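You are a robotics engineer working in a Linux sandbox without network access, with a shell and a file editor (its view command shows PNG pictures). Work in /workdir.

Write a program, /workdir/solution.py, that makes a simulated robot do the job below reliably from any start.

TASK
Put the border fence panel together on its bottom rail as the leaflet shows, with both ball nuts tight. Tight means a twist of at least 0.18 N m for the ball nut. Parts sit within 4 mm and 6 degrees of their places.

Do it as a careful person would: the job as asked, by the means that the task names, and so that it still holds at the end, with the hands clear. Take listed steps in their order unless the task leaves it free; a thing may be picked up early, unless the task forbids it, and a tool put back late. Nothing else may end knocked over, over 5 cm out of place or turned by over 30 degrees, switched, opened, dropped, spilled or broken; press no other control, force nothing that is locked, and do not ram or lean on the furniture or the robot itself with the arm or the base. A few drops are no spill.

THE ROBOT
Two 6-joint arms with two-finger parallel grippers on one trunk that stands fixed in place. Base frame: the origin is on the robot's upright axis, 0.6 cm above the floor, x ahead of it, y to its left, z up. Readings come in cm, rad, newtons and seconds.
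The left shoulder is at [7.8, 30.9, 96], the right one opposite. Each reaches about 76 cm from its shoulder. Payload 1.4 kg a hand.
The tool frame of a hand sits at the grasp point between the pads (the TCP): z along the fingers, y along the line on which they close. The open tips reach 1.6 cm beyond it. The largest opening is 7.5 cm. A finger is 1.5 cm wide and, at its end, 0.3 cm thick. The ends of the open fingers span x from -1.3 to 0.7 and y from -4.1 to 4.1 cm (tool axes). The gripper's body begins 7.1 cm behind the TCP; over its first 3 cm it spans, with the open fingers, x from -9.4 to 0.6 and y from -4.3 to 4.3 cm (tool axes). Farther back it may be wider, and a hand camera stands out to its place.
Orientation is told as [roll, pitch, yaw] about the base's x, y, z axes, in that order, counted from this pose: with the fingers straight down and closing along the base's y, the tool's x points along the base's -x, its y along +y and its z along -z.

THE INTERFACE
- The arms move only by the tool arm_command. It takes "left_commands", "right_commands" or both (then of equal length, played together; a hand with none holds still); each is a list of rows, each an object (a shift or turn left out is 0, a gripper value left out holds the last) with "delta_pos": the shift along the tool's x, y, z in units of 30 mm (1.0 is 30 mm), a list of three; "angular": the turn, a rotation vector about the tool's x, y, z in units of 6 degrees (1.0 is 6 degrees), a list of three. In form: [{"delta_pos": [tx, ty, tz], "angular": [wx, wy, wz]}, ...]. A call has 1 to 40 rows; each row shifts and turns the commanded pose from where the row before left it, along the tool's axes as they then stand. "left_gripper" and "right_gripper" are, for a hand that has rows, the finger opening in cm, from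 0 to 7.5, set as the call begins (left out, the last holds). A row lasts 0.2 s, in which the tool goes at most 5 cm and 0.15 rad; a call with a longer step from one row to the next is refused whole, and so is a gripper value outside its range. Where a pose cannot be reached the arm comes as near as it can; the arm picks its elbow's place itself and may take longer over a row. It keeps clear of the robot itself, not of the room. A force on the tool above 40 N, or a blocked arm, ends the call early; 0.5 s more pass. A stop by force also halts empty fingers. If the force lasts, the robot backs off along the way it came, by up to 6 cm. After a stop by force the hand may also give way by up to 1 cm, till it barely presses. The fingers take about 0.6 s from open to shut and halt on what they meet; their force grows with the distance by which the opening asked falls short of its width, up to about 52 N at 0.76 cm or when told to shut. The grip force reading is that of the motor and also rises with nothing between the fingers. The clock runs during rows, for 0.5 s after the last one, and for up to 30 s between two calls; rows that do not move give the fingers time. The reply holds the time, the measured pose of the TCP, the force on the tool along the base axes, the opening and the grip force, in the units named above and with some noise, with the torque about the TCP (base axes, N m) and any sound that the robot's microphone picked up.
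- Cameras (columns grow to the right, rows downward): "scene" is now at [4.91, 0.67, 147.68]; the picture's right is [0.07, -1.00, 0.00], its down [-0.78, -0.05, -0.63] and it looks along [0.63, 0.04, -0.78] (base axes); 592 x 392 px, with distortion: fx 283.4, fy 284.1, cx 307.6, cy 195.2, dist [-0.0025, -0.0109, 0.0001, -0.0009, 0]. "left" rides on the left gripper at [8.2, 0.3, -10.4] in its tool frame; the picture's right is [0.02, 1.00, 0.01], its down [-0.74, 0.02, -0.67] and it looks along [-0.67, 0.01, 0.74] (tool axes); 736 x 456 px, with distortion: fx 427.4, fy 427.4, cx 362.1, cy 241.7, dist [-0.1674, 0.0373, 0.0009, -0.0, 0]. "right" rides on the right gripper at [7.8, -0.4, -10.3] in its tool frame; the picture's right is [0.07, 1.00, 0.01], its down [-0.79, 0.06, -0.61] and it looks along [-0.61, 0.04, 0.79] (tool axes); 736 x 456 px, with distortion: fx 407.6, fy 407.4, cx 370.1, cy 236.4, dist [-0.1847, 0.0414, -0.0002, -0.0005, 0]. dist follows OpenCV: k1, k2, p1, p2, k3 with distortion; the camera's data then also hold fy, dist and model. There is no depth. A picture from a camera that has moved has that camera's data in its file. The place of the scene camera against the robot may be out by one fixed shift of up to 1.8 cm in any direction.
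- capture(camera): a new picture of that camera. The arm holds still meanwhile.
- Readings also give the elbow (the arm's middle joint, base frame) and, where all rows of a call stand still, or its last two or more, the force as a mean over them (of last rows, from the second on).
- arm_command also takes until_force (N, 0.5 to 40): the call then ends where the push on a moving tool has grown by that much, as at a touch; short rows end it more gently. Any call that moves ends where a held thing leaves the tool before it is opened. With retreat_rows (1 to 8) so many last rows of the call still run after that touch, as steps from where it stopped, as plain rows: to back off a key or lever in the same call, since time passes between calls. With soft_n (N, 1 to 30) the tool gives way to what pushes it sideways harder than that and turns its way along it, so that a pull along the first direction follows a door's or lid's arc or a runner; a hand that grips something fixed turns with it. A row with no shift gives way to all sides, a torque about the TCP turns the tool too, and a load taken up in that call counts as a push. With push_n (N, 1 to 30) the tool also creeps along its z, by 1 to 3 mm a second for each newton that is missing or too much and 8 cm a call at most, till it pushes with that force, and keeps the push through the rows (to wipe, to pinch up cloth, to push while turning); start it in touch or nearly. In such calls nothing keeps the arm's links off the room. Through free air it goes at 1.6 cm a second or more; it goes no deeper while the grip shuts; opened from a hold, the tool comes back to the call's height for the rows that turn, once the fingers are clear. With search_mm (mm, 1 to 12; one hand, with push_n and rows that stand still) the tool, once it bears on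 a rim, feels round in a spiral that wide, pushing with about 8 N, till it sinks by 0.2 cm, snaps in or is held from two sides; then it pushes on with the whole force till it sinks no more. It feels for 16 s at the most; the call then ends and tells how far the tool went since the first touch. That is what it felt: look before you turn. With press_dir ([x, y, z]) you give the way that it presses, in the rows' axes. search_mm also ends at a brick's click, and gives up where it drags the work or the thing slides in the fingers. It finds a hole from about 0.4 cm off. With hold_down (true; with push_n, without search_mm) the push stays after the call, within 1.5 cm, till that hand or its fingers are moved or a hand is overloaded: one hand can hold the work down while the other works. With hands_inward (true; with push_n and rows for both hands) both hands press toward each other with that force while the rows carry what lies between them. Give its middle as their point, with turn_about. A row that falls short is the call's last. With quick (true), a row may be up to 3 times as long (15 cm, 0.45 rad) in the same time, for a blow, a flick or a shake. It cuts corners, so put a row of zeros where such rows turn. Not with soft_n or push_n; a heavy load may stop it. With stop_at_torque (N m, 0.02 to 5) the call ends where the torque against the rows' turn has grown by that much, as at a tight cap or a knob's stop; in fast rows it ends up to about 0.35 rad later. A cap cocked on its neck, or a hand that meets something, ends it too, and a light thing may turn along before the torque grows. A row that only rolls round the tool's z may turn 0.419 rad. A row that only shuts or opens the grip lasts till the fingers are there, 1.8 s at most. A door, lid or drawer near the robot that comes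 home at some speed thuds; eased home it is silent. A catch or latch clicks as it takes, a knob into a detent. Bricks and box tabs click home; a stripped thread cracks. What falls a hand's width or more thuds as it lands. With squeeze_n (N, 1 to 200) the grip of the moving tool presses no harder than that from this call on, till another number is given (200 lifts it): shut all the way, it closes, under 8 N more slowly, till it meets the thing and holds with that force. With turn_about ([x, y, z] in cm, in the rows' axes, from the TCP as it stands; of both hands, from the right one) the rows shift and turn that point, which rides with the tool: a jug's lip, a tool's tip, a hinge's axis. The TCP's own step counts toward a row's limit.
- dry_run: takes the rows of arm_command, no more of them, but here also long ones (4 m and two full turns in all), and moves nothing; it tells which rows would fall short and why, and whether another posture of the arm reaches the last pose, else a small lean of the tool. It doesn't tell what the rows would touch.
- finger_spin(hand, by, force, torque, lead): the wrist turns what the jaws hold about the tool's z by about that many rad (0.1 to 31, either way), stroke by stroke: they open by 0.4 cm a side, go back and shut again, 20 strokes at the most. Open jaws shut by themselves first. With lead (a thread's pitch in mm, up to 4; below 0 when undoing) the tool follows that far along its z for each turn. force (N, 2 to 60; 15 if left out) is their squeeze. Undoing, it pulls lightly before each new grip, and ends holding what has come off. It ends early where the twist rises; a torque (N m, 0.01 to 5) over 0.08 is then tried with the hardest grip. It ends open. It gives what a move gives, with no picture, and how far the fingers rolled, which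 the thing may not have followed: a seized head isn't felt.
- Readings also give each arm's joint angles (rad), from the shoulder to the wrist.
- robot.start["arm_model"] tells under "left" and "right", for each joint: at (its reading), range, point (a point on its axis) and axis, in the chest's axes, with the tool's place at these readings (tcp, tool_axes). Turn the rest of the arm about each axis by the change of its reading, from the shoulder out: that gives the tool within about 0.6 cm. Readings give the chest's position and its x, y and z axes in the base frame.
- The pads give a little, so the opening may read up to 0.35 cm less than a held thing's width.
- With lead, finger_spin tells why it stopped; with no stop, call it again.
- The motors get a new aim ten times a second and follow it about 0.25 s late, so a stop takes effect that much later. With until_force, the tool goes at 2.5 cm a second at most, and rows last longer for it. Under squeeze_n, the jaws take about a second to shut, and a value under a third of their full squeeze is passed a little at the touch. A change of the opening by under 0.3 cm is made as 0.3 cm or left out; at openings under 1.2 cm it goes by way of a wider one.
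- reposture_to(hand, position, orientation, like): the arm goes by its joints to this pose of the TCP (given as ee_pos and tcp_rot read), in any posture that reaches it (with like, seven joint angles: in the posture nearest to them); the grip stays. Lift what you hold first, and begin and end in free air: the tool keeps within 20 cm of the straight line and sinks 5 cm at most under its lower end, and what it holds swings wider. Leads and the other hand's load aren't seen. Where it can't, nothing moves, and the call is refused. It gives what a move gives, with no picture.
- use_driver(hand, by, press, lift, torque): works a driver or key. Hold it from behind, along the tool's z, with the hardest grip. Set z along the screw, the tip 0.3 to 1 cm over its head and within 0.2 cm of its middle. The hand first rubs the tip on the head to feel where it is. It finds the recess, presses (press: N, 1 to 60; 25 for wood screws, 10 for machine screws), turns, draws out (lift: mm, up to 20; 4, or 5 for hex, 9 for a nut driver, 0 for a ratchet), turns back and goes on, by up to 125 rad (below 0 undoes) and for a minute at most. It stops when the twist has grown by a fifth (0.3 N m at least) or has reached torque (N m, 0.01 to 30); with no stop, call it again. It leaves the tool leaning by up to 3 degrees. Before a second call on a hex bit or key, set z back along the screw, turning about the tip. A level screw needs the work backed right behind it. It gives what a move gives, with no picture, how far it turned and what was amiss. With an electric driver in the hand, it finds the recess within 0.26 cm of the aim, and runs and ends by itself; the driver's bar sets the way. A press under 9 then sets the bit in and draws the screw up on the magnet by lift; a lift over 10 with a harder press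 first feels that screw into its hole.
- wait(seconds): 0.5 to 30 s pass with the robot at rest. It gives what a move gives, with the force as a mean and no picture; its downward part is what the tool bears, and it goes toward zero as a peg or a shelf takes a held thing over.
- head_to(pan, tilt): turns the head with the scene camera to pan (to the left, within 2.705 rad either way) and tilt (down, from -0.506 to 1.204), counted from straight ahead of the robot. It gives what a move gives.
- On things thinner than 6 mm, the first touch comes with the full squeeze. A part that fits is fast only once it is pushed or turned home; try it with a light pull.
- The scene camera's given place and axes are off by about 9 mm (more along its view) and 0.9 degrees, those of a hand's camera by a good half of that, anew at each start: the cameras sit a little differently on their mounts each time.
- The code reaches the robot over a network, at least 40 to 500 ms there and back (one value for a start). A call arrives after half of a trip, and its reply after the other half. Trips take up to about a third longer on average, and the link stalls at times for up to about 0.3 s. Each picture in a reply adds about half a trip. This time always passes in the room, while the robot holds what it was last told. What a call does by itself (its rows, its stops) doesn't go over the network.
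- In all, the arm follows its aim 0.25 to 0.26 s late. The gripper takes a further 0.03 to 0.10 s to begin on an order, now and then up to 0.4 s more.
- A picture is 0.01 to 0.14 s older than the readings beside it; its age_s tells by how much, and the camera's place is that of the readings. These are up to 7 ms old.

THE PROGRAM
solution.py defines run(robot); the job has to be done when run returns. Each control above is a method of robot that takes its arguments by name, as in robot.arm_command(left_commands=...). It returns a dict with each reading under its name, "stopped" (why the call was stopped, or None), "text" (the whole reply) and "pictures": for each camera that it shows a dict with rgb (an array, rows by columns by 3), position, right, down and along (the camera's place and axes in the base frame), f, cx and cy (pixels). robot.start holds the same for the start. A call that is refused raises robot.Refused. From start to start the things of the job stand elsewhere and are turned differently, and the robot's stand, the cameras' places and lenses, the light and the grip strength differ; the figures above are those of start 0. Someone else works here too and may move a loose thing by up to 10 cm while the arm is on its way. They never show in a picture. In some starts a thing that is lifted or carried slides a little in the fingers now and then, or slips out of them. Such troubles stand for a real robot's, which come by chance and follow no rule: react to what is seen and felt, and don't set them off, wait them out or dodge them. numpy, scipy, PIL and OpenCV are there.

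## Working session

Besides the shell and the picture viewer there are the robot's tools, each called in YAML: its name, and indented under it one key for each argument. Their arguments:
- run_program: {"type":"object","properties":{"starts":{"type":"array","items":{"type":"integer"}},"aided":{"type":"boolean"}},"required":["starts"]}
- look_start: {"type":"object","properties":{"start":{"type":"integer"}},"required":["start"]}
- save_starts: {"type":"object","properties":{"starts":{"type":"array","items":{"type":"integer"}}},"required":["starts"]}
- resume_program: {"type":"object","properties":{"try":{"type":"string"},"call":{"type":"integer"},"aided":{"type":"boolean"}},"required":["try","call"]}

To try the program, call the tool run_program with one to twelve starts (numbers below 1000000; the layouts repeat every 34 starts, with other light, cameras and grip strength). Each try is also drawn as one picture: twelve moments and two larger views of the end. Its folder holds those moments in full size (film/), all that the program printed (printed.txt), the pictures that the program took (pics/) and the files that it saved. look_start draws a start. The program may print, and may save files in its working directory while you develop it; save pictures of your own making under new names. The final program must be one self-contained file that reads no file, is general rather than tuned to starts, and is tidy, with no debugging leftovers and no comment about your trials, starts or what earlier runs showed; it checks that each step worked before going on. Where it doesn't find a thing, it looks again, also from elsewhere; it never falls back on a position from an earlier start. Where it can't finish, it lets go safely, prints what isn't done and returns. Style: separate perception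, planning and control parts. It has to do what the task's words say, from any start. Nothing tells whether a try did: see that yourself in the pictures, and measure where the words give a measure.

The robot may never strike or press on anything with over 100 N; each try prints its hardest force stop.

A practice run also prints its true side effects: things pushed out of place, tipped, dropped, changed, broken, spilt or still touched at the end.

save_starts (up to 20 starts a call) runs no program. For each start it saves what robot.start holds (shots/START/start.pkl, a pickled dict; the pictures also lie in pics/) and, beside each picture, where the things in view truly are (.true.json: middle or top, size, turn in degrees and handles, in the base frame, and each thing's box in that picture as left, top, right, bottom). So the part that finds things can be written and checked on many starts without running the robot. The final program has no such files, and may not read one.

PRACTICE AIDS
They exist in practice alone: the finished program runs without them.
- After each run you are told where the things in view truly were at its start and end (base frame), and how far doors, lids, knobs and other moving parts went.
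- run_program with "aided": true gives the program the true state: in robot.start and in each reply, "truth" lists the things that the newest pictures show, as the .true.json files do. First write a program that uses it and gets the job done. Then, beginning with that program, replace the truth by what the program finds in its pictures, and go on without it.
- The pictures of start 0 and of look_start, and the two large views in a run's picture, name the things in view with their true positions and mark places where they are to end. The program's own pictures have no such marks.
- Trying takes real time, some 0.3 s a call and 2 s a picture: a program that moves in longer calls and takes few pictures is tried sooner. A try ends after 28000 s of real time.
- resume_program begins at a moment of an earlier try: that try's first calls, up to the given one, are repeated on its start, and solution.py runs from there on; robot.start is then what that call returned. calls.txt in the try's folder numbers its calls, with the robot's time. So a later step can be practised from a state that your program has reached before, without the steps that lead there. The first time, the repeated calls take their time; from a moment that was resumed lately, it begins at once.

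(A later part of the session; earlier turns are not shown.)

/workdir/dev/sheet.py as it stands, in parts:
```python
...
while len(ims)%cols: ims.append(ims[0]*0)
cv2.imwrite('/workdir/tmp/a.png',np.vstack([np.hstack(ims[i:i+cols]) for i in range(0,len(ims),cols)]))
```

run_program:
  starts: [224,225,226,227,228,229,230,231,232,233,234,235]

```text
start 224: the program ran to its end; ended at 1949 s after 1053 calls; force stops 0; side effects: none; picture: runs/062_start224/film.png
truly, at the start (base frame, cm): bottom rail middle [48.9, 10.1, 76.2], turned -82.0 degrees; picket shoe middle [26.1, 36.2, 75.2], turned -64.0 degrees; plain picket middle [49.7, 53.4, 85.5], turned -172.0 degrees; bud finial middle [50.8, -41.8, 77.4], turned 7.0 degrees; picket shoe middle [36.3, 22.4, 75.2], turned -84.0 degrees; twisted picket middle [48.9, 46.2, 86.5], turned 119.0 degrees; bud finial middle [60.3, -37.1, 77.4], turned 108.0 degrees; picket shoe middle [58.5, 24.0, 75.2], turned 114.0 degrees; twisted picket middle [52.6, 41.6, 86.5], turned 110.0 degrees; bud finial middle [53.5, -23.3, 78.3], turned -127.0 degrees; picket shoe middle [35.8, 45.6, 76.1], turned -58.0 degrees; plain picket middle [51.7, 34.8, 85.5], turned 108.0 degrees; bud finial middle [49.8, -33.6, 78.3], turned 163.0 degrees; end post middle [41.2, 46.2, 84.7], turned 104.0 degrees; end post middle [43.2, 38.1, 84.7], turned 104.0 degrees; punched top rail middle [52.3, -13.1, 76.7], turned 5.0 degrees
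truly, at the end (base frame, cm): bottom rail middle [48.9, 10.1, 76.2], turned -82.0 degrees; picket shoe middle [50.2, 1.3, 79.0], turned 8.0 degrees; plain picket middle [50.1, 1.4, 85.8], turned -172.0 degrees; bud finial middle [49.3, 7.2, 99.6], turned 9.0 degrees; picket shoe middle [47.6, 18.9, 79.0], turned -81.0 degrees; twisted picket middle [48.4, 13.0, 86.8], turned 98.0 degrees; bud finial middle [47.6, 18.8, 97.5], turned -172.0 degrees; picket shoe middle [48.4, 13.0, 79.0], turned 99.0 degrees; twisted picket middle [49.3, 7.2, 86.8], turned 98.0 degrees; bud finial middle [48.4, 13.0, 99.6], turned -82.0 degrees; picket shoe middle [49.3, 7.2, 79.0], turned -81.0 degrees; plain picket middle [47.6, 18.8, 85.8], turned 98.0 degrees; bud finial middle [50.1, 1.3, 97.5], turned -172.0 degrees; end post middle [51.0, -4.5, 85.0], turned 97.0 degrees; end post middle [46.7, 24.6, 85.0], turned 97.0 degrees; punched top rail middle [48.9, 10.1, 92.7], turned -82.0 degrees
Setback: the ball nut is not in the fingers.
Setback: the ball nut is not in the fingers.
The panel is together and both ball nuts are tight.

start 225: the program ran to its end; ended at 1586 s after 872 calls; force stops 0; side effects: none; picture: runs/062_start225/film.png
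truly, at the start (base frame, cm): bottom rail middle [43.7, -14.3, 76.1], turned -101.0 degrees; picket shoe middle [41.6, 22.5, 76.0], turned -67.0 degrees; plain picket middle [57.1, 24.0, 85.0], turned 82.0 degrees; bud finial middle [53.5, -23.2, 77.3], turned -63.0 degrees; picket shoe middle [43.3, 6.0, 76.0], turned 73.0 degrees; twisted picket middle [56.3, 18.2, 86.0], turned 76.0 degrees; bud finial middle [61.0, -51.6, 77.3], turned -99.0 degrees; picket shoe middle [26.8, 3.0, 75.2], turned -117.0 degrees; twisted picket middle [55.4, 12.5, 86.0], turned -92.0 degrees; bud finial middle [29.4, -45.8, 78.2], turned 96.0 degrees; picket shoe middle [52.3, 21.2, 76.0], turned -150.0 degrees; plain picket middle [54.6, 6.7, 85.0], turned 166.0 degrees; bud finial middle [44.2, -44.6, 78.2], turned 80.0 degrees; end post middle [47.0, 20.7, 84.2], turned 173.0 degrees; end post middle [45.9, 12.8, 84.2], turned 82.0 degrees; punched top rail middle [34.3, -37.7, 76.7], turned 168.0 degrees
truly, at the end (base frame, cm): bottom rail middle [43.7, -14.3, 76.1], turned -101.0 degrees; picket shoe middle [43.2, -17.1, 78.8], turned -100.0 degrees; plain picket middle [42.1, -22.6, 85.3], turned 79.0 degrees; bud finial middle [43.2, -17.1, 98.4], turned -11.0 degrees; picket shoe middle [45.3, -6.0, 78.8], turned 79.0 degrees; twisted picket middle [44.3, -11.6, 86.3], turned 79.0 degrees; bud finial middle [44.3, -11.7, 98.4], turned -101.0 degrees; picket shoe middle [44.2, -11.6, 78.8], turned 169.0 degrees; twisted picket middle [43.2, -17.1, 86.3], turned -101.0 degrees; bud finial middle [45.3, -6.0, 96.4], turned 79.0 degrees; picket shoe middle [42.1, -22.6, 78.8], turned 169.0 degrees; plain picket middle [45.3, -6.1, 85.3], turned 169.0 degrees; bud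 finial middle [42.2, -22.6, 96.4], turned 79.0 degrees; end post middle [41.1, -28.1, 84.5], turned -102.0 degrees; end post middle [46.4, -0.6, 84.5], turned 78.0 degrees; punched top rail middle [43.6, -14.3, 91.9], turned -101.0 degrees
The panel is together and both ball nuts are tight.

start 226: the program ran to its end; ended at 1794 s after 933 calls; force stops 0; side effects: none; picture: runs/062_start226/film.png
truly, at the start (base frame, cm): bottom rail middle [39.2, 13.5, 75.4], turned -64.0 degrees; picket shoe middle [32.7, 49.8, 75.3], turned 69.0 degrees; plain picket middle [25.6, 54.8, 84.7], turned -154.0 degrees; bud finial middle [46.7, -3.7, 76.5], turned -161.0 degrees; picket shoe middle [24.2, 20.7, 74.4], turned 125.0 degrees; twisted picket middle [28.3, 49.3, 85.8], turned -159.0 degrees; bud finial middle [63.9, -3.9, 77.6], turned -156.0 degrees; picket shoe middle [45.4, 24.6, 74.4], turned -27.0 degrees; twisted picket middle [31.1, 43.9, 85.8], turned -58.0 degrees; bud finial middle [57.9, -16.1, 77.6], turned -178.0 degrees; picket shoe middle [30.8, -0.3, 74.4], turned 174.0 degrees; plain picket middle [33.9, 38.4, 84.7], turned 23.0 degrees; bud finial middle [36.2, -12.9, 74.6], turned 5.0 degrees; end post middle [18.9, 45.8, 83.9], turned 117.0 degrees; end post middle [22.7, 38.3, 83.9], turned 118.0 degrees; punched top rail middle [53.4, -6.3, 76.1], turned 36.0 degrees
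truly, at the end (base frame, cm): bottom rail middle [39.2, 13.5, 75.4], turned -64.0 degrees; picket shoe middle [43.1, 5.6, 78.2], turned 26.0 degrees; plain picket middle [35.2, 21.5, 85.0], turned -154.0 degrees; bud finial middle [40.5, 10.9, 98.9], turned 116.0 degrees; picket shoe middle [40.5, 10.9, 78.2], turned -154.0 degrees; twisted picket middle [40.5, 10.9, 86.1], turned 116.0 degrees; bud finial middle [37.8, 16.2, 98.9], turned -154.0 degrees; picket shoe middle [35.3, 21.5, 78.2], turned 26.0 degrees; twisted picket middle [37.9, 16.2, 86.1], turned -154.0 degrees; bud finial middle [43.1, 5.6, 96.8], turned -153.0 degrees; picket shoe middle [37.9, 16.2, 78.2], turned -154.0 degrees; plain picket middle [43.1, 5.6, 85.0], turned -64.0 degrees; bud finial middle [35.2, 21.5, 96.8], turned -153.0 degrees; end post middle [45.7, 0.3, 84.2], turned -155.0 degrees; end post middle [32.6, 26.8, 84.2], turned 115.0 degrees; punched top rail middle [39.2, 13.4, 92.0], turned 116.0 degrees
Setback: the left arm cannot reach that far.
The panel is together and both ball nuts are tight.

start 227: the program ran to its end; ended at 1968 s after 954 calls; force stops 0; side effects: none; picture: runs/062_start227/film.png
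truly, at the start (base frame, cm): bottom rail middle [38.3, -12.3, 75.8], turned -106.0 degrees; picket shoe middle [59.9, 31.1, 75.4], turned -155.0 degrees; plain picket middle [54.2, 26.7, 85.1], turned 82.0 degrees; bud finial middle [27.1, -39.4, 77.9], turned -147.0 degrees; picket shoe middle [28.0, 3.0, 74.8], turned 97.0 degrees; twisted picket middle [52.8, 20.7, 86.1], turned 77.0 degrees; bud finial middle [37.9, -56.5, 77.9], turned -99.0 degrees; picket shoe middle [44.0, 33.4, 75.7], turned 58.0 degrees; twisted picket middle [51.5, 14.8, 86.1], turned 167.0 degrees; bud finial middle [31.2, -42.2, 77.9], turned 153.0 degrees; picket shoe middle [40.5, 50.8, 74.8], turned 149.0 degrees; plain picket middle [47.9, 10.8, 85.1], turned 139.0 degrees; bud finial middle [23.4, -60.1, 77.0], turned -177.0 degrees; end post middle [43.4, 24.1, 84.3], turned 77.0 degrees; end post middle [41.5, 15.9, 84.3], turned -106.0 degrees; punched top rail middle [33.1, -35.6, 76.3], turned -7.0 degrees
truly, at the end (base frame, cm): bottom rail middle [38.3, -12.3, 75.8], turned -106.0 degrees; picket shoe middle [36.0, -20.8, 78.5], turned 74.0 degrees; plain picket middle [40.7, -3.8, 85.4], turned 75.0 degrees; bud finial middle [39.1, -9.4, 99.2], turned 164.0 degrees; picket shoe middle [39.1, -9.5, 78.5], turned 164.0 degrees; twisted picket middle [37.5, -15.2, 86.4], turned 74.0 degrees; bud finial middle [35.9, -20.8, 97.1], turned -105.0 degrees; picket shoe middle [37.6, -15.2, 78.5], turned 75.0 degrees; twisted picket middle [39.1, -9.5, 86.4], turned 164.0 degrees; bud finial middle [37.5, -15.1, 99.2], turned 75.0 degrees; picket shoe middle [40.7, -3.8, 78.5], turned 75.0 degrees; plain picket middle [36.0, -20.8, 85.4], turned 74.0 degrees; bud finial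 middle [40.7, -3.9, 97.1], turned -15.0 degrees; end post middle [34.4, -26.5, 84.6], turned -17.0 degrees; end post middle [42.3, 1.8, 84.6], turned -107.0 degrees; punched top rail middle [38.4, -12.3, 92.3], turned 74.0 degrees
Setback: the picket shoe does not come over its hole.
Setback: the ball nut points another way.
Setback: the ball nut is not in the fingers.
The panel is together and both ball nuts are tight.

start 228: the program ran to its end; ended at 2283 s after 1087 calls; force stops 0; side effects: none; picture: runs/062_start228/film.png
truly, at the start (base frame, cm): bottom rail middle [50.1, -3.5, 76.6], turned -96.0 degrees; picket shoe middle [39.9, 18.2, 76.6], turned 111.0 degrees; plain picket middle [53.6, 35.6, 85.3], turned -95.0 degrees; bud finial middle [31.7, -39.7, 78.7], turned 23.0 degrees; picket shoe middle [56.6, 26.8, 76.6], turned 118.0 degrees; twisted picket middle [53.1, 29.9, 86.3], turned 86.0 degrees; bud finial middle [44.0, -48.4, 78.7], turned -53.0 degrees; picket shoe middle [32.2, 2.1, 75.7], turned 60.0 degrees; twisted picket middle [52.7, 24.2, 86.3], turned 92.0 degrees; bud finial middle [39.4, -37.0, 78.7], turned 125.0 degrees; picket shoe middle [35.1, -10.9, 75.7], turned -148.0 degrees; plain picket middle [52.3, 18.5, 85.3], turned 88.0 degrees; bud finial middle [66.8, -39.2, 77.8], turned 123.0 degrees; end post middle [43.9, 31.7, 84.6], turned 86.0 degrees; end post middle [43.3, 23.8, 84.6], turned 86.0 degrees; punched top rail middle [40.6, -30.8, 77.1], turned 173.0 degrees
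truly, at the end (base frame, cm): bottom rail middle [50.1, -3.5, 76.6], turned -96.0 degrees; picket shoe middle [49.8, -6.2, 79.2], turned 85.0 degrees; plain picket middle [51.0, 4.7, 85.6], turned -96.0 degrees; bud finial middle [51.0, 4.7, 96.6], turned 84.0 degrees; picket shoe middle [49.3, -11.7, 79.2], turned -6.0 degrees; twisted picket middle [50.4, -0.7, 86.6], turned 84.0 degrees; bud finial middle [49.3, -11.7, 96.6], turned -6.0 degrees; picket shoe middle [50.4, -0.7, 79.2], turned -6.0 degrees; twisted picket middle [49.8, -6.2, 86.6], turned 84.0 degrees; bud finial middle [50.4, -0.7, 98.6], turned 174.0 degrees; picket shoe middle [51.0, 4.7, 79.2], turned -96.0 degrees; plain picket middle [49.3, -11.7, 85.6], turned 84.0 degrees; bud finial middle [49.8, -6.2, 98.6], turned 84.0 degrees; end post middle [48.7, -17.2, 84.9], turned -8.0 degrees; end post middle [51.5, 10.2, 84.9], turned 83.0 degrees; punched top rail middle [50.1, -3.4, 92.2], turned -96.0 degrees
The panel is together and both ball nuts are tight.

start 229: the program ran to its end; ended at 1467 s after 855 calls; force stops 0; side effects: none; picture: runs/062_start229/film.png
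truly, at the start (base frame, cm): bottom rail middle [46.8, 0.1, 76.7], turned -83.0 degrees; picket shoe middle [54.7, 49.3, 75.8], turned -90.0 degrees; plain picket middle [41.4, 46.0, 84.9], turned 18.0 degrees; bud finial middle [56.8, -35.6, 78.7], turned -55.0 degrees; picket shoe middle [29.5, 7.7, 75.8], turned 78.0 degrees; twisted picket middle [40.5, 40.0, 85.8], turned 172.0 degrees; bud finial middle [74.7, -26.6, 77.8], turned -35.0 degrees; picket shoe middle [33.3, 25.1, 76.6], turned 0.0 degrees; twisted picket middle [43.9, 35.5, 85.8], turned 99.0 degrees; bud finial middle [49.6, -28.1, 78.7], turned 9.0 degrees; picket shoe middle [27.9, 17.8, 75.8], turned 139.0 degrees; plain picket middle [45.2, 30.2, 84.9], turned 107.0 degrees; bud finial middle [41.2, -27.3, 78.7], turned 2.0 degrees; end post middle [33.8, 39.7, 84.2], turned 11.0 degrees; end post middle [35.6, 32.4, 84.2], turned 11.0 degrees; punched top rail middle [48.1, -21.3, 77.6], turned -175.0 degrees
truly, at the end (base frame, cm): bottom rail middle [46.8, 0.1, 76.7], turned -83.0 degrees; picket shoe middle [47.1, -2.5, 79.1], turned -173.0 degrees; plain picket middle [47.8, -7.6, 85.2], turned 7.0 degrees; bud finial middle [46.5, 2.7, 97.4], turned -83.0 degrees; picket shoe middle [46.5, 2.7, 79.1], turned 7.0 degrees; twisted picket middle [47.1, -2.4, 86.1], turned -173.0 degrees; bud finial middle [47.1, -2.4, 97.4], turned 9.0 degrees; picket shoe middle [45.8, 7.9, 79.1], turned 7.0 degrees; twisted picket middle [46.5, 2.7, 86.1], turned 97.0 degrees; bud finial middle [47.7, -7.7, 95.5], turned 7.0 degrees; picket shoe middle [47.8, -7.6, 79.1], turned 7.0 degrees; plain picket middle [45.8, 7.9, 85.2], turned 97.0 degrees; bud finial middle [45.9, 7.9, 95.5],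 turned 6.0 degrees; end post middle [45.2, 13.1, 84.5], turned -84.0 degrees; end post middle [48.4, -12.8, 84.5], turned -85.0 degrees; punched top rail middle [46.7, 0.2, 91.4], turned -83.0 degrees
The panel is together and both ball nuts are tight.

start 230: the program ran to its end; ended at 2020 s after 939 calls; force stops 0; side effects: none; picture: runs/062_start230/film.png
truly, at the start (base frame, cm): bottom rail middle [41.5, -13.3, 75.4], turned -94.0 degrees; picket shoe middle [33.2, 31.5, 75.3], turned -136.0 degrees; plain picket middle [52.3, 26.8, 84.4], turned 82.0 degrees; bud finial middle [45.4, -51.2, 77.5], turned 34.0 degrees; picket shoe middle [37.3, 29.4, 75.3], turned 49.0 degrees; twisted picket middle [51.5, 20.9, 85.4], turned 82.0 degrees; bud finial middle [24.0, -44.5, 77.5], turned -18.0 degrees; picket shoe middle [28.5, 12.8, 75.3], turned -114.0 degrees; twisted picket middle [50.7, 15.1, 85.4], turned 178.0 degrees; bud finial middle [34.9, -44.7, 77.5], turned -33.0 degrees; picket shoe middle [28.4, -2.6, 74.4], turned 122.0 degrees; plain picket middle [49.9, 9.3, 84.4], turned 169.0 degrees; bud finial middle [28.1, -42.9, 77.5], turned -78.0 degrees; end post middle [42.1, 23.4, 83.6], turned -4.0 degrees; end post middle [41.0, 15.3, 83.6], turned 82.0 degrees; punched top rail middle [35.2, -37.9, 76.1], turned -8.0 degrees
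truly, at the end (base frame, cm): bottom rail middle [41.5, -13.3, 75.4], turned -94.0 degrees; picket shoe middle [41.3, -16.2, 78.1], turned 176.0 degrees; plain picket middle [42.1, -4.8, 84.7], turned 86.0 degrees; bud finial middle [40.8, -21.9, 96.0], turned 86.0 degrees; picket shoe middle [40.8, -21.8, 78.1], turned -4.0 degrees; twisted picket middle [41.6, -10.5, 85.7], turned -4.0 degrees; bud finial middle [41.6, -10.5, 98.0], turned -4.0 degrees; picket shoe middle [41.6, -10.5, 78.1], turned 85.0 degrees; twisted picket middle [41.2, -16.2, 85.7], turned 86.0 degrees; bud finial middle [42.1, -4.8, 96.0], turned -4.0 degrees; picket shoe middle [42.1, -4.8, 78.1], turned 176.0 degrees; plain picket middle [40.9, -21.9, 84.7], turned 86.0 degrees; bud finial middle [41.2, -16.2, 98.0], turned -4.0 degrees; end post middle [42.4, 0.9, 83.9], turned -5.0 degrees; end post middle [40.4, -27.5, 83.9], turned 84.0 degrees; punched top rail middle [41.5, -13.3, 91.4], turned 86.0 degrees
Setback: the picket shoe is not to be seen where it was.
Setback: the picket shoe does not sit right.
Setback: the twisted picket does not come up.
Setback: the twisted picket does not come up.
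Setback: the twisted picket does not come up.
Setback: the twisted picket does not come up.
Setback: the end post does not sit right.
The panel is together and both ball nuts are tight.

start 231: the program ran to its end; ended at 1605 s after 938 calls; force stops 0; side effects: none; picture: runs/062_start231/film.png
truly, at the start (base frame, cm): bottom rail middle [48.4, -8.4, 74.8], turned -115.0 degrees; picket shoe middle [69.8, 32.8, 73.9], turned 175.0 degrees; plain picket middle [60.5, 28.7, 83.3], turned -104.0 degrees; bud finial middle [31.8, -41.5, 76.9], turned 130.0 degrees; picket shoe middle [35.7, 1.3, 73.9], turned -13.0 degrees; twisted picket middle [59.3, 23.3, 84.2], turned 161.0 degrees; bud finial middle [26.5, -36.1, 76.9], turned 170.0 degrees; picket shoe middle [42.2, 12.2, 74.7], turned 54.0 degrees; twisted picket middle [55.3, 16.7, 84.2], turned -100.0 degrees; bud finial middle [36.0, -36.8, 76.9], turned -48.0 degrees; picket shoe middle [43.6, 41.2, 73.9], turned 51.0 degrees; plain picket middle [56.8, 12.4, 83.3], turned -13.0 degrees; bud finial middle [70.8, -41.5, 75.9], turned 18.0 degrees; end post middle [50.6, 26.3, 82.6], turned -102.0 degrees; end post middle [48.9, 18.9, 82.6], turned 80.0 degrees; punched top rail middle [41.0, -32.1, 75.3], turned 164.0 degrees
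truly, at the end (base frame, cm): bottom rail middle [48.4, -8.4, 74.8], turned -115.0 degrees; picket shoe middle [44.9, -15.7, 77.3], turned 154.0 degrees; plain picket middle [51.8, -1.1, 83.6], turned -115.0 degrees; bud finial middle [51.8, -1.1, 94.2], turned -116.0 degrees; picket shoe middle [49.5, -6.0, 77.3], turned -25.0 degrees; twisted picket middle [49.5, -6.0, 84.5], turned 155.0 degrees; bud finial middle [49.5, -6.0, 96.2], turned -25.0 degrees; picket shoe middle [51.8, -1.1, 77.3], turned 65.0 degrees; twisted picket middle [47.2, -10.8, 84.5], turned -115.0 degrees; bud finial middle [44.9, -15.7, 94.2], turned -26.0 degrees; picket shoe middle [47.2, -10.8, 77.3], turned -25.0 degrees; plain picket middle [44.9, -15.7, 83.6], turned -26.0 degrees; bud finial middle [47.2, -10.8, 96.2], turned 65.0 degrees; end post middle [54.1, 3.7, 82.8], turned -117.0 degrees; end post middle [42.6, -20.5, 82.8], turned 63.0 degrees; punched top rail middle [48.4, -8.3, 89.9], turned -115.0 degrees
The panel is together and both ball nuts are tight.

start 232: the program ran to its end; ended at 1939 s after 981 calls; force stops 0; side effects: none; picture: runs/062_start232/film.png
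truly, at the start (base frame, cm): bottom rail middle [51.7, 1.0, 75.4], turned -63.0 degrees; picket shoe middle [36.8, 23.5, 75.4], turned 106.0 degrees; plain picket middle [47.1, 43.6, 84.5], turned 110.0 degrees; bud finial middle [66.7, -44.7, 77.5], turned 64.0 degrees; picket shoe middle [36.3, 40.5, 75.4], turned 77.0 degrees; twisted picket middle [49.1, 38.0, 85.5], turned -166.0 degrees; bud finial middle [46.2, -43.1, 77.5], turned -132.0 degrees; picket shoe middle [59.7, 18.6, 74.5], turned 2.0 degrees; twisted picket middle [51.1, 32.4, 85.5], turned -157.0 degrees; bud finial middle [57.5, -30.7, 77.5], turned 49.0 degrees; picket shoe middle [40.6, 55.3, 74.5], turned -135.0 degrees; plain picket middle [53.1, 26.8, 84.5], turned 113.0 degrees; bud finial middle [44.2, -38.5, 77.5], turned -98.0 degrees; end post middle [39.6, 35.7, 83.7], turned -159.0 degrees; end post middle [42.3, 28.0, 83.7], turned -163.0 degrees; punched top rail middle [54.4, -25.3, 76.0], turned 1.0 degrees
truly, at the end (base frame, cm): bottom rail middle [51.7, 1.0, 75.4], turned -63.0 degrees; picket shoe middle [53.0, -1.5, 78.1], turned 27.0 degrees; plain picket middle [47.8, 8.7, 84.8], turned 28.0 degrees; bud finial middle [53.1, -1.5, 98.3], turned 117.0 degrees; picket shoe middle [55.7, -6.6, 78.1], turned 117.0 degrees; twisted picket middle [50.4, 3.6, 85.8], turned 117.0 degrees; bud finial middle [55.7, -6.6, 96.2], turned -63.0 degrees; picket shoe middle [50.4, 3.6, 78.1], turned -63.0 degrees; twisted picket middle [53.0, -1.5, 85.8], turned 117.0 degrees; bud finial middle [50.5, 3.6, 98.3], turned 117.0 degrees; picket shoe middle [47.8, 8.7, 78.1], turned 117.0 degrees; plain picket middle [55.7, -6.6, 84.8], turned 117.0 degrees; bud finial middle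 [47.7, 8.7, 96.2], turned -63.0 degrees; end post middle [45.1, 13.8, 84.0], turned 116.0 degrees; end post middle [58.3, -11.7, 84.0], turned -154.0 degrees; punched top rail middle [51.8, 1.0, 91.6], turned 118.0 degrees
The panel is together and both ball nuts are tight.

start 233: the program ran to its end; ended at 2088 s after 1087 calls; force stops 0; side effects: none; picture: runs/062_start233/film.png
truly, at the start (base frame, cm): bottom rail middle [45.5, -9.8, 76.2], turned -91.0 degrees; picket shoe middle [35.2, 20.5, 76.1], turned 2.0 degrees; plain picket middle [53.7, 33.5, 85.2], turned -88.0 degrees; bud finial middle [34.2, -14.3, 77.4], turned 43.0 degrees; picket shoe middle [66.3, 23.8, 75.2], turned -144.0 degrees; twisted picket middle [53.2, 27.6, 86.3], turned 86.0 degrees; bud finial middle [31.4, -23.4, 77.4], turned 77.0 degrees; picket shoe middle [29.8, 30.0, 76.1], turned -25.0 degrees; twisted picket middle [52.8, 21.7, 86.3], turned 80.0 degrees; bud finial middle [42.2, -44.1, 78.3], turned 142.0 degrees; picket shoe middle [42.0, 44.1, 75.2], turned -69.0 degrees; plain picket middle [52.3, 15.7, 85.2], turned -8.0 degrees; bud finial middle [49.6, -58.4, 78.3], turned 56.0 degrees; end post middle [43.6, 29.4, 84.5], turned 86.0 degrees; end post middle [43.0, 21.3, 84.5], turned -6.0 degrees; punched top rail middle [43.1, -35.3, 76.9], turned -8.0 degrees
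truly, at the end (base frame, cm): bottom rail middle [45.5, -9.8, 76.2], turned -91.0 degrees; picket shoe middle [45.5, -7.0, 78.9], turned -91.0 degrees; plain picket middle [45.6, -1.2, 85.6], turned -91.0 degrees; bud finial middle [45.4, -18.4, 97.0], turned 0.0 degrees; picket shoe middle [45.4, -18.4, 78.9], turned 179.0 degrees; twisted picket middle [45.5, -6.9, 86.6], turned 89.0 degrees; bud finial middle [45.4, -12.6, 99.0], turned -1.0 degrees; picket shoe middle [45.4, -12.7, 78.9], turned 180.0 degrees; twisted picket middle [45.4, -12.7, 86.6], turned 89.0 degrees; bud finial middle [45.5, -6.9, 99.0], turned 179.0 degrees; picket shoe middle [45.6, -1.2, 78.9], turned -90.0 degrees; plain picket middle [45.4, -18.4, 85.6], turned -91.0 degrees; bud finial middle [45.6, -1.2, 97.0], turned 89.0 degrees; end post middle [45.3, -24.1, 84.8], turned 178.0 degrees; end post middle [45.6, 4.5, 84.8], turned -2.0 degrees; punched top rail middle [45.5, -9.7, 92.4], turned 90.0 degrees
Setback: the picket shoe did not come along.
Setback: the picket shoe did not come along.
Setback: a fitted part has left its place.
The panel is together and both ball nuts are tight.

start 234: the program ran to its end; ended at 1775 s after 1014 calls; force stops 0; side effects: none; picture: runs/062_start234/film.png
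truly, at the start (base frame, cm): bottom rail middle [49.7, 3.0, 76.5], turned -80.0 degrees; picket shoe middle [36.5, 12.1, 75.6], turned 136.0 degrees; plain picket middle [46.7, 45.9, 85.2], turned 11.0 degrees; bud finial middle [48.0, -34.3, 78.6], turned 68.0 degrees; picket shoe middle [49.7, 48.3, 76.4], turned -10.0 degrees; twisted picket middle [48.3, 40.4, 86.2], turned -73.0 degrees; bud finial middle [39.8, -24.5, 78.6], turned 142.0 degrees; picket shoe middle [22.2, 31.3, 75.6], turned -80.0 degrees; twisted picket middle [49.9, 35.0, 86.2], turned 106.0 degrees; bud finial middle [55.0, -25.8, 78.6], turned -53.0 degrees; picket shoe middle [52.6, 41.2, 76.4], turned -4.0 degrees; plain picket middle [51.4, 29.5, 85.2], turned 106.0 degrees; bud finial middle [58.8, -36.2, 78.6], turned 81.0 degrees; end post middle [39.0, 38.9, 84.5], turned 12.0 degrees; end post middle [41.2, 31.4, 84.5], turned -73.0 degrees; punched top rail middle [52.9, -18.9, 77.2], turned -174.0 degrees
truly, at the end (base frame, cm): bottom rail middle [49.7, 3.0, 76.5], turned -80.0 degrees; picket shoe middle [48.2, 11.1, 79.1], turned -170.0 degrees; plain picket middle [48.2, 11.1, 85.5], turned 11.0 degrees; bud finial middle [51.1, -5.1, 96.4], turned 100.0 degrees; picket shoe middle [50.2, 0.3, 79.1], turned 10.0 degrees; twisted picket middle [49.2, 5.6, 86.5], turned -80.0 degrees; bud finial middle [48.2, 11.1, 96.4], turned -169.0 degrees; picket shoe middle [49.2, 5.6, 79.1], turned -170.0 degrees; twisted picket middle [50.2, 0.2, 86.5], turned 100.0 degrees; bud finial middle [50.1, 0.3, 98.4], turned -80.0 degrees; picket shoe middle [51.2, -5.2, 79.1], turned -80.0 degrees; plain picket middle [51.2, -5.2, 85.5], turned 100.0 degrees; bud finial middle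 [49.1, 5.6, 98.4], turned 100.0 degrees; end post middle [47.2, 16.5, 84.8], turned -81.0 degrees; end post middle [52.1, -10.6, 84.8], turned -81.0 degrees; punched top rail middle [49.7, 2.9, 92.0], turned 101.0 degrees
Setback: the picket shoe is not in the fingers.
The panel is together and both ball nuts are tight.

start 235: the program ran to its end; ended at 1825 s after 996 calls; force stops 0; side effects: none; picture: runs/062_start235/film.png
truly, at the start (base frame, cm): bottom rail middle [47.6, 9.3, 75.7], turned -88.0 degrees; picket shoe middle [24.9, 58.8, 74.8], turned 115.0 degrees; plain picket middle [46.9, 54.2, 85.0], turned 12.0 degrees; bud finial middle [67.8, -30.5, 78.0], turned 88.0 degrees; picket shoe middle [40.3, 52.3, 75.7], turned -48.0 degrees; twisted picket middle [48.8, 48.5, 86.1], turned -71.0 degrees; bud finial middle [65.7, -26.6, 78.0], turned 97.0 degrees; picket shoe middle [50.8, 54.4, 75.7], turned 131.0 degrees; twisted picket middle [50.6, 42.7, 86.1], turned -167.0 degrees; bud finial middle [54.8, -23.6, 78.0], turned 71.0 degrees; picket shoe middle [37.7, -3.1, 74.8], turned 79.0 degrees; plain picket middle [49.9, 37.2, 85.0], turned -167.0 degrees; bud finial middle [49.9, -39.2, 78.0], turned 49.0 degrees; end post middle [38.9, 46.6, 84.2], turned -74.0 degrees; end post middle [41.5, 38.6, 84.2], turned 108.0 degrees; punched top rail middle [53.2, -14.4, 76.5], turned 23.0 degrees
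truly, at the end (base frame, cm): bottom rail middle [47.6, 9.3, 75.7], turned -88.0 degrees; picket shoe middle [47.4, 18.1, 78.5], turned 93.0 degrees; plain picket middle [47.3, 18.1, 85.3], turned 2.0 degrees; bud finial middle [47.4, 18.1, 97.0], turned -178.0 degrees; picket shoe middle [47.7, 6.4, 78.5], turned 2.0 degrees; twisted picket middle [47.7, 6.4, 86.4], turned -88.0 degrees; bud finial middle [47.8, 6.4, 99.1], turned 91.0 degrees; picket shoe middle [47.9, 0.5, 78.5], turned 92.0 degrees; twisted picket middle [47.5, 12.3, 86.4], turned -178.0 degrees; bud finial middle [47.9, 0.5, 97.0], turned 92.0 degrees; picket shoe middle [47.5, 12.2, 78.5], turned 92.0 degrees; plain picket middle [47.9, 0.5, 85.3], turned -178.0 degrees; bud finial middle [47.5, 12.3, 99.1], turned 92.0 degrees; end post middle [48.1, -5.3, 84.5], turned -180.0 degrees; end post middle [47.2, 24.0, 84.5], turned 90.0 degrees; punched top rail middle [47.6, 9.4, 92.3], turned 92.0 degrees
Setback: the left arm cannot reach that far.
The panel is together and both ball nuts are tight.
```

```bash
cd /workdir; ls runs/062_start224 runs/062_start224/film; ls runs/062_start224/pics | tail -4; python3 -c "
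from PIL import Image
print(Image.open('runs/062_start224/film.png').size)"
```

```text
runs/062_start224:
calls.txt
film
film.png
pics
printed.txt
solution.py

runs/062_start224/film:
00_0s.png
01_77s.png
02_236s.png
03_409s.png
04_639s.png
05_812s.png
06_1036s.png
07_1300s.png
08_1446s.png
09_1647s.png
10_1836s.png
11_1949s.png
991_left.json
991_left.png
995_left.json
995_left.png
(1280, 1000)
```

View /workdir/runs/062_start224/film.png

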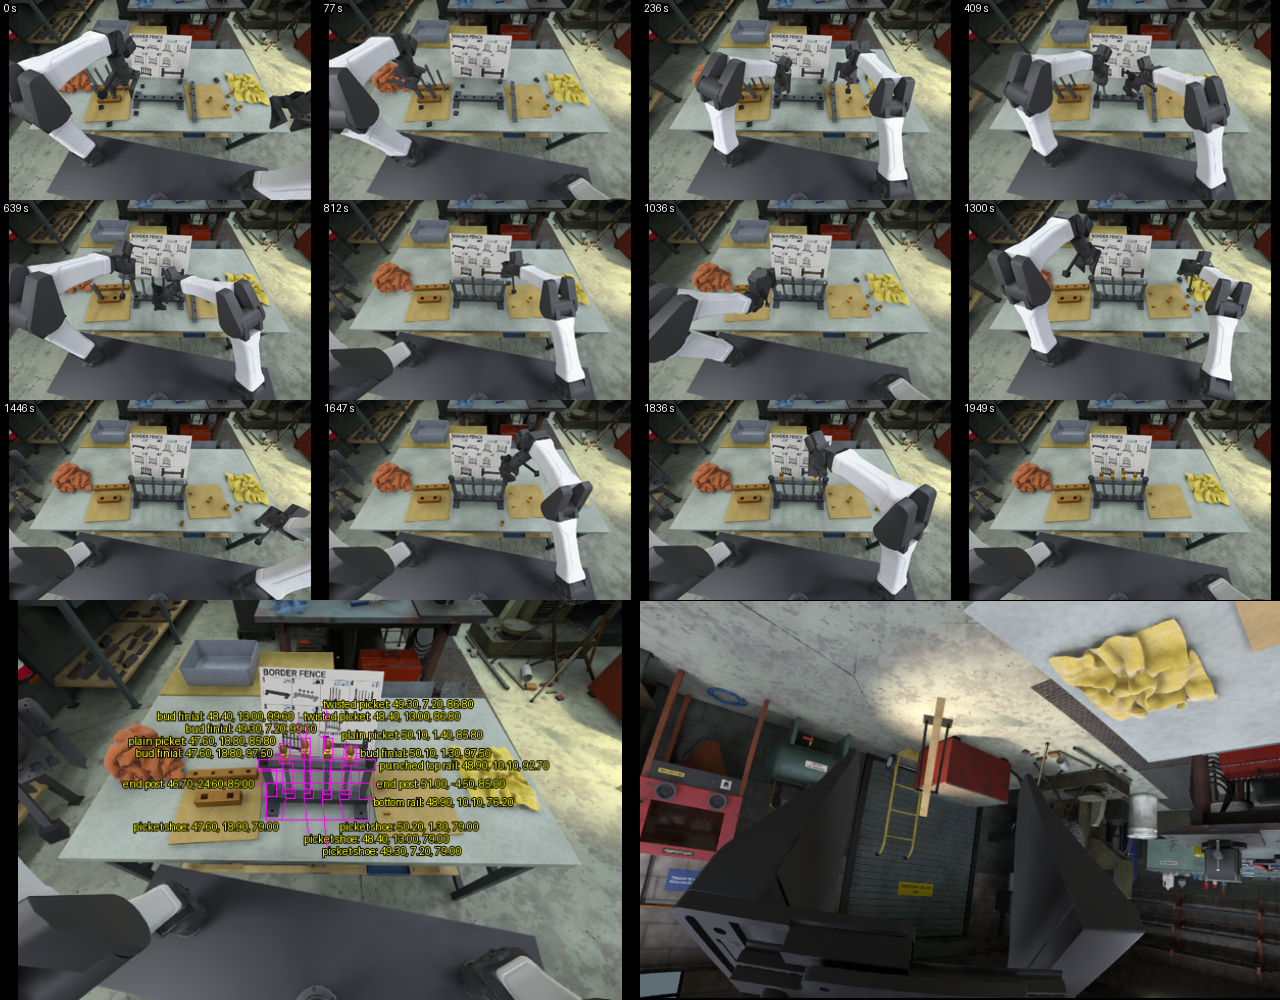

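```bash
cd /workdir/dev; cat > w1.py <<'E'
# w1.py NNN [k]: the k-th last hand picture of each try -> tmp/a.png
import sys,glob,cv2,numpy as np,os
k=int(sys.argv[2]) if len(sys.argv)>2 else 1;ims=[]
for d in sorted(glob.glob('/workdir/runs/'+sys.argv[1]+'*')):
    fs=sorted([f for f in glob.glob(d+'/pics/*.png') if 'scene' not in f],key=lambda f:int(os.path.basename(f).split('_')[0]))
    im=cv2.resize(cv2.imread(fs[-k])[::-1,::-1],(600,372),interpolation=cv2.INTER_AREA);im=(255*(im/255)**.8).astype(np.uint8)
    cv2.putText(im,d.split('start')[-1]+' '+os.path.basename(fs[-k]),(4,16),0,.55,(0,255,255),1);ims.append(im)
while len(ims)%3: ims.append(ims[0]*0)
cv2.imwrite('/workdir/tmp/a.png',np.vstack([np.hstack(ims[i:i+3]) for i in range(0,len(ims),3)]))
E
python3 w1.py 062 1 && tail -3 ../runs/062_start224/calls.txt
```

```text
1051 1941.9 s arm_command
1052 1942.0 s capture
1053 1948.7 s arm_command
```

View /workdir/tmp/a.png

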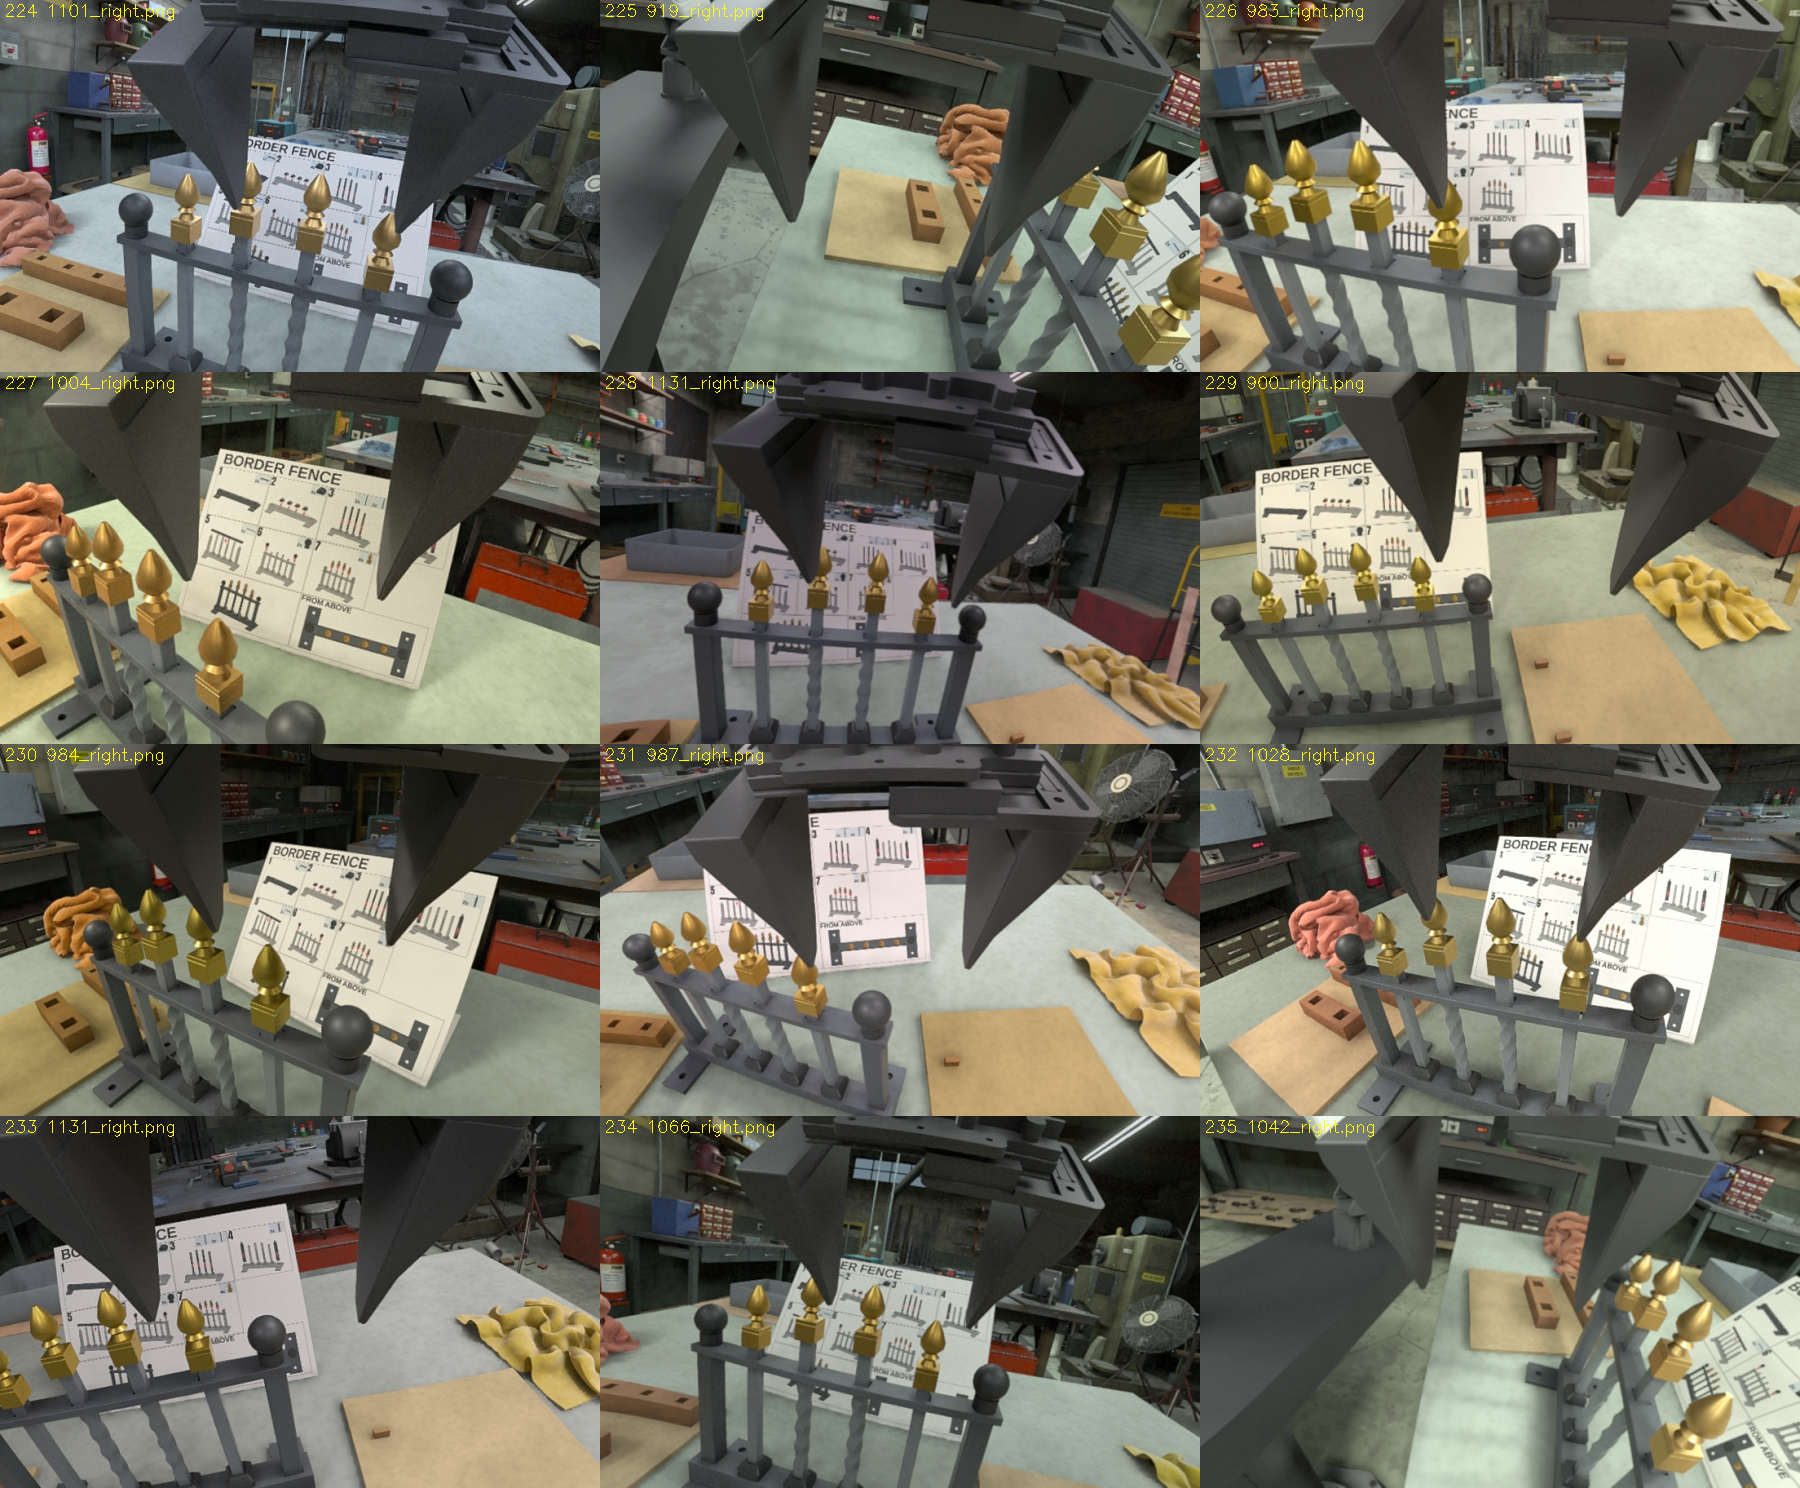

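```bash
cd /workdir/dev; cat > w2.py <<'E'
# w2.py NNN starts..: second last hand picture and the middle of the last moment
import sys,glob,cv2,numpy as np,os
cols=[]
for s in sys.argv[2:]:
    d='/workdir/runs/%s_start%s'%(sys.argv[1],s)
    fs=sorted([f for f in glob.glob(d+'/pics/*.png') if 'scene' not in f],key=lambda f:int(os.path.basename(f).split('_')[0]))
    a=cv2.resize(cv2.imread(fs[-2])[::-1,::-1],(420,260),interpolation=cv2.INTER_AREA)
    b=cv2.imread(sorted(glob.glob(d+'/film/*.png'))[-1]);h,w=b.shape[:2];b=cv2.resize(b[int(.24*h):int(.66*h),int(.33*w):int(.78*w)],(420,260),interpolation=cv2.INTER_CUBIC)
    im=(255*(np.vstack([a,b])/255)**.8).astype(np.uint8);cv2.putText(im,s,(4,16),0,.55,(0,255,255),1);cols.append(im)
cv2.imwrite('/workdir/tmp/a.png',np.hstack(cols))
E
python3 w2.py 062 225 227 233 235
```

```text
(no output)
```

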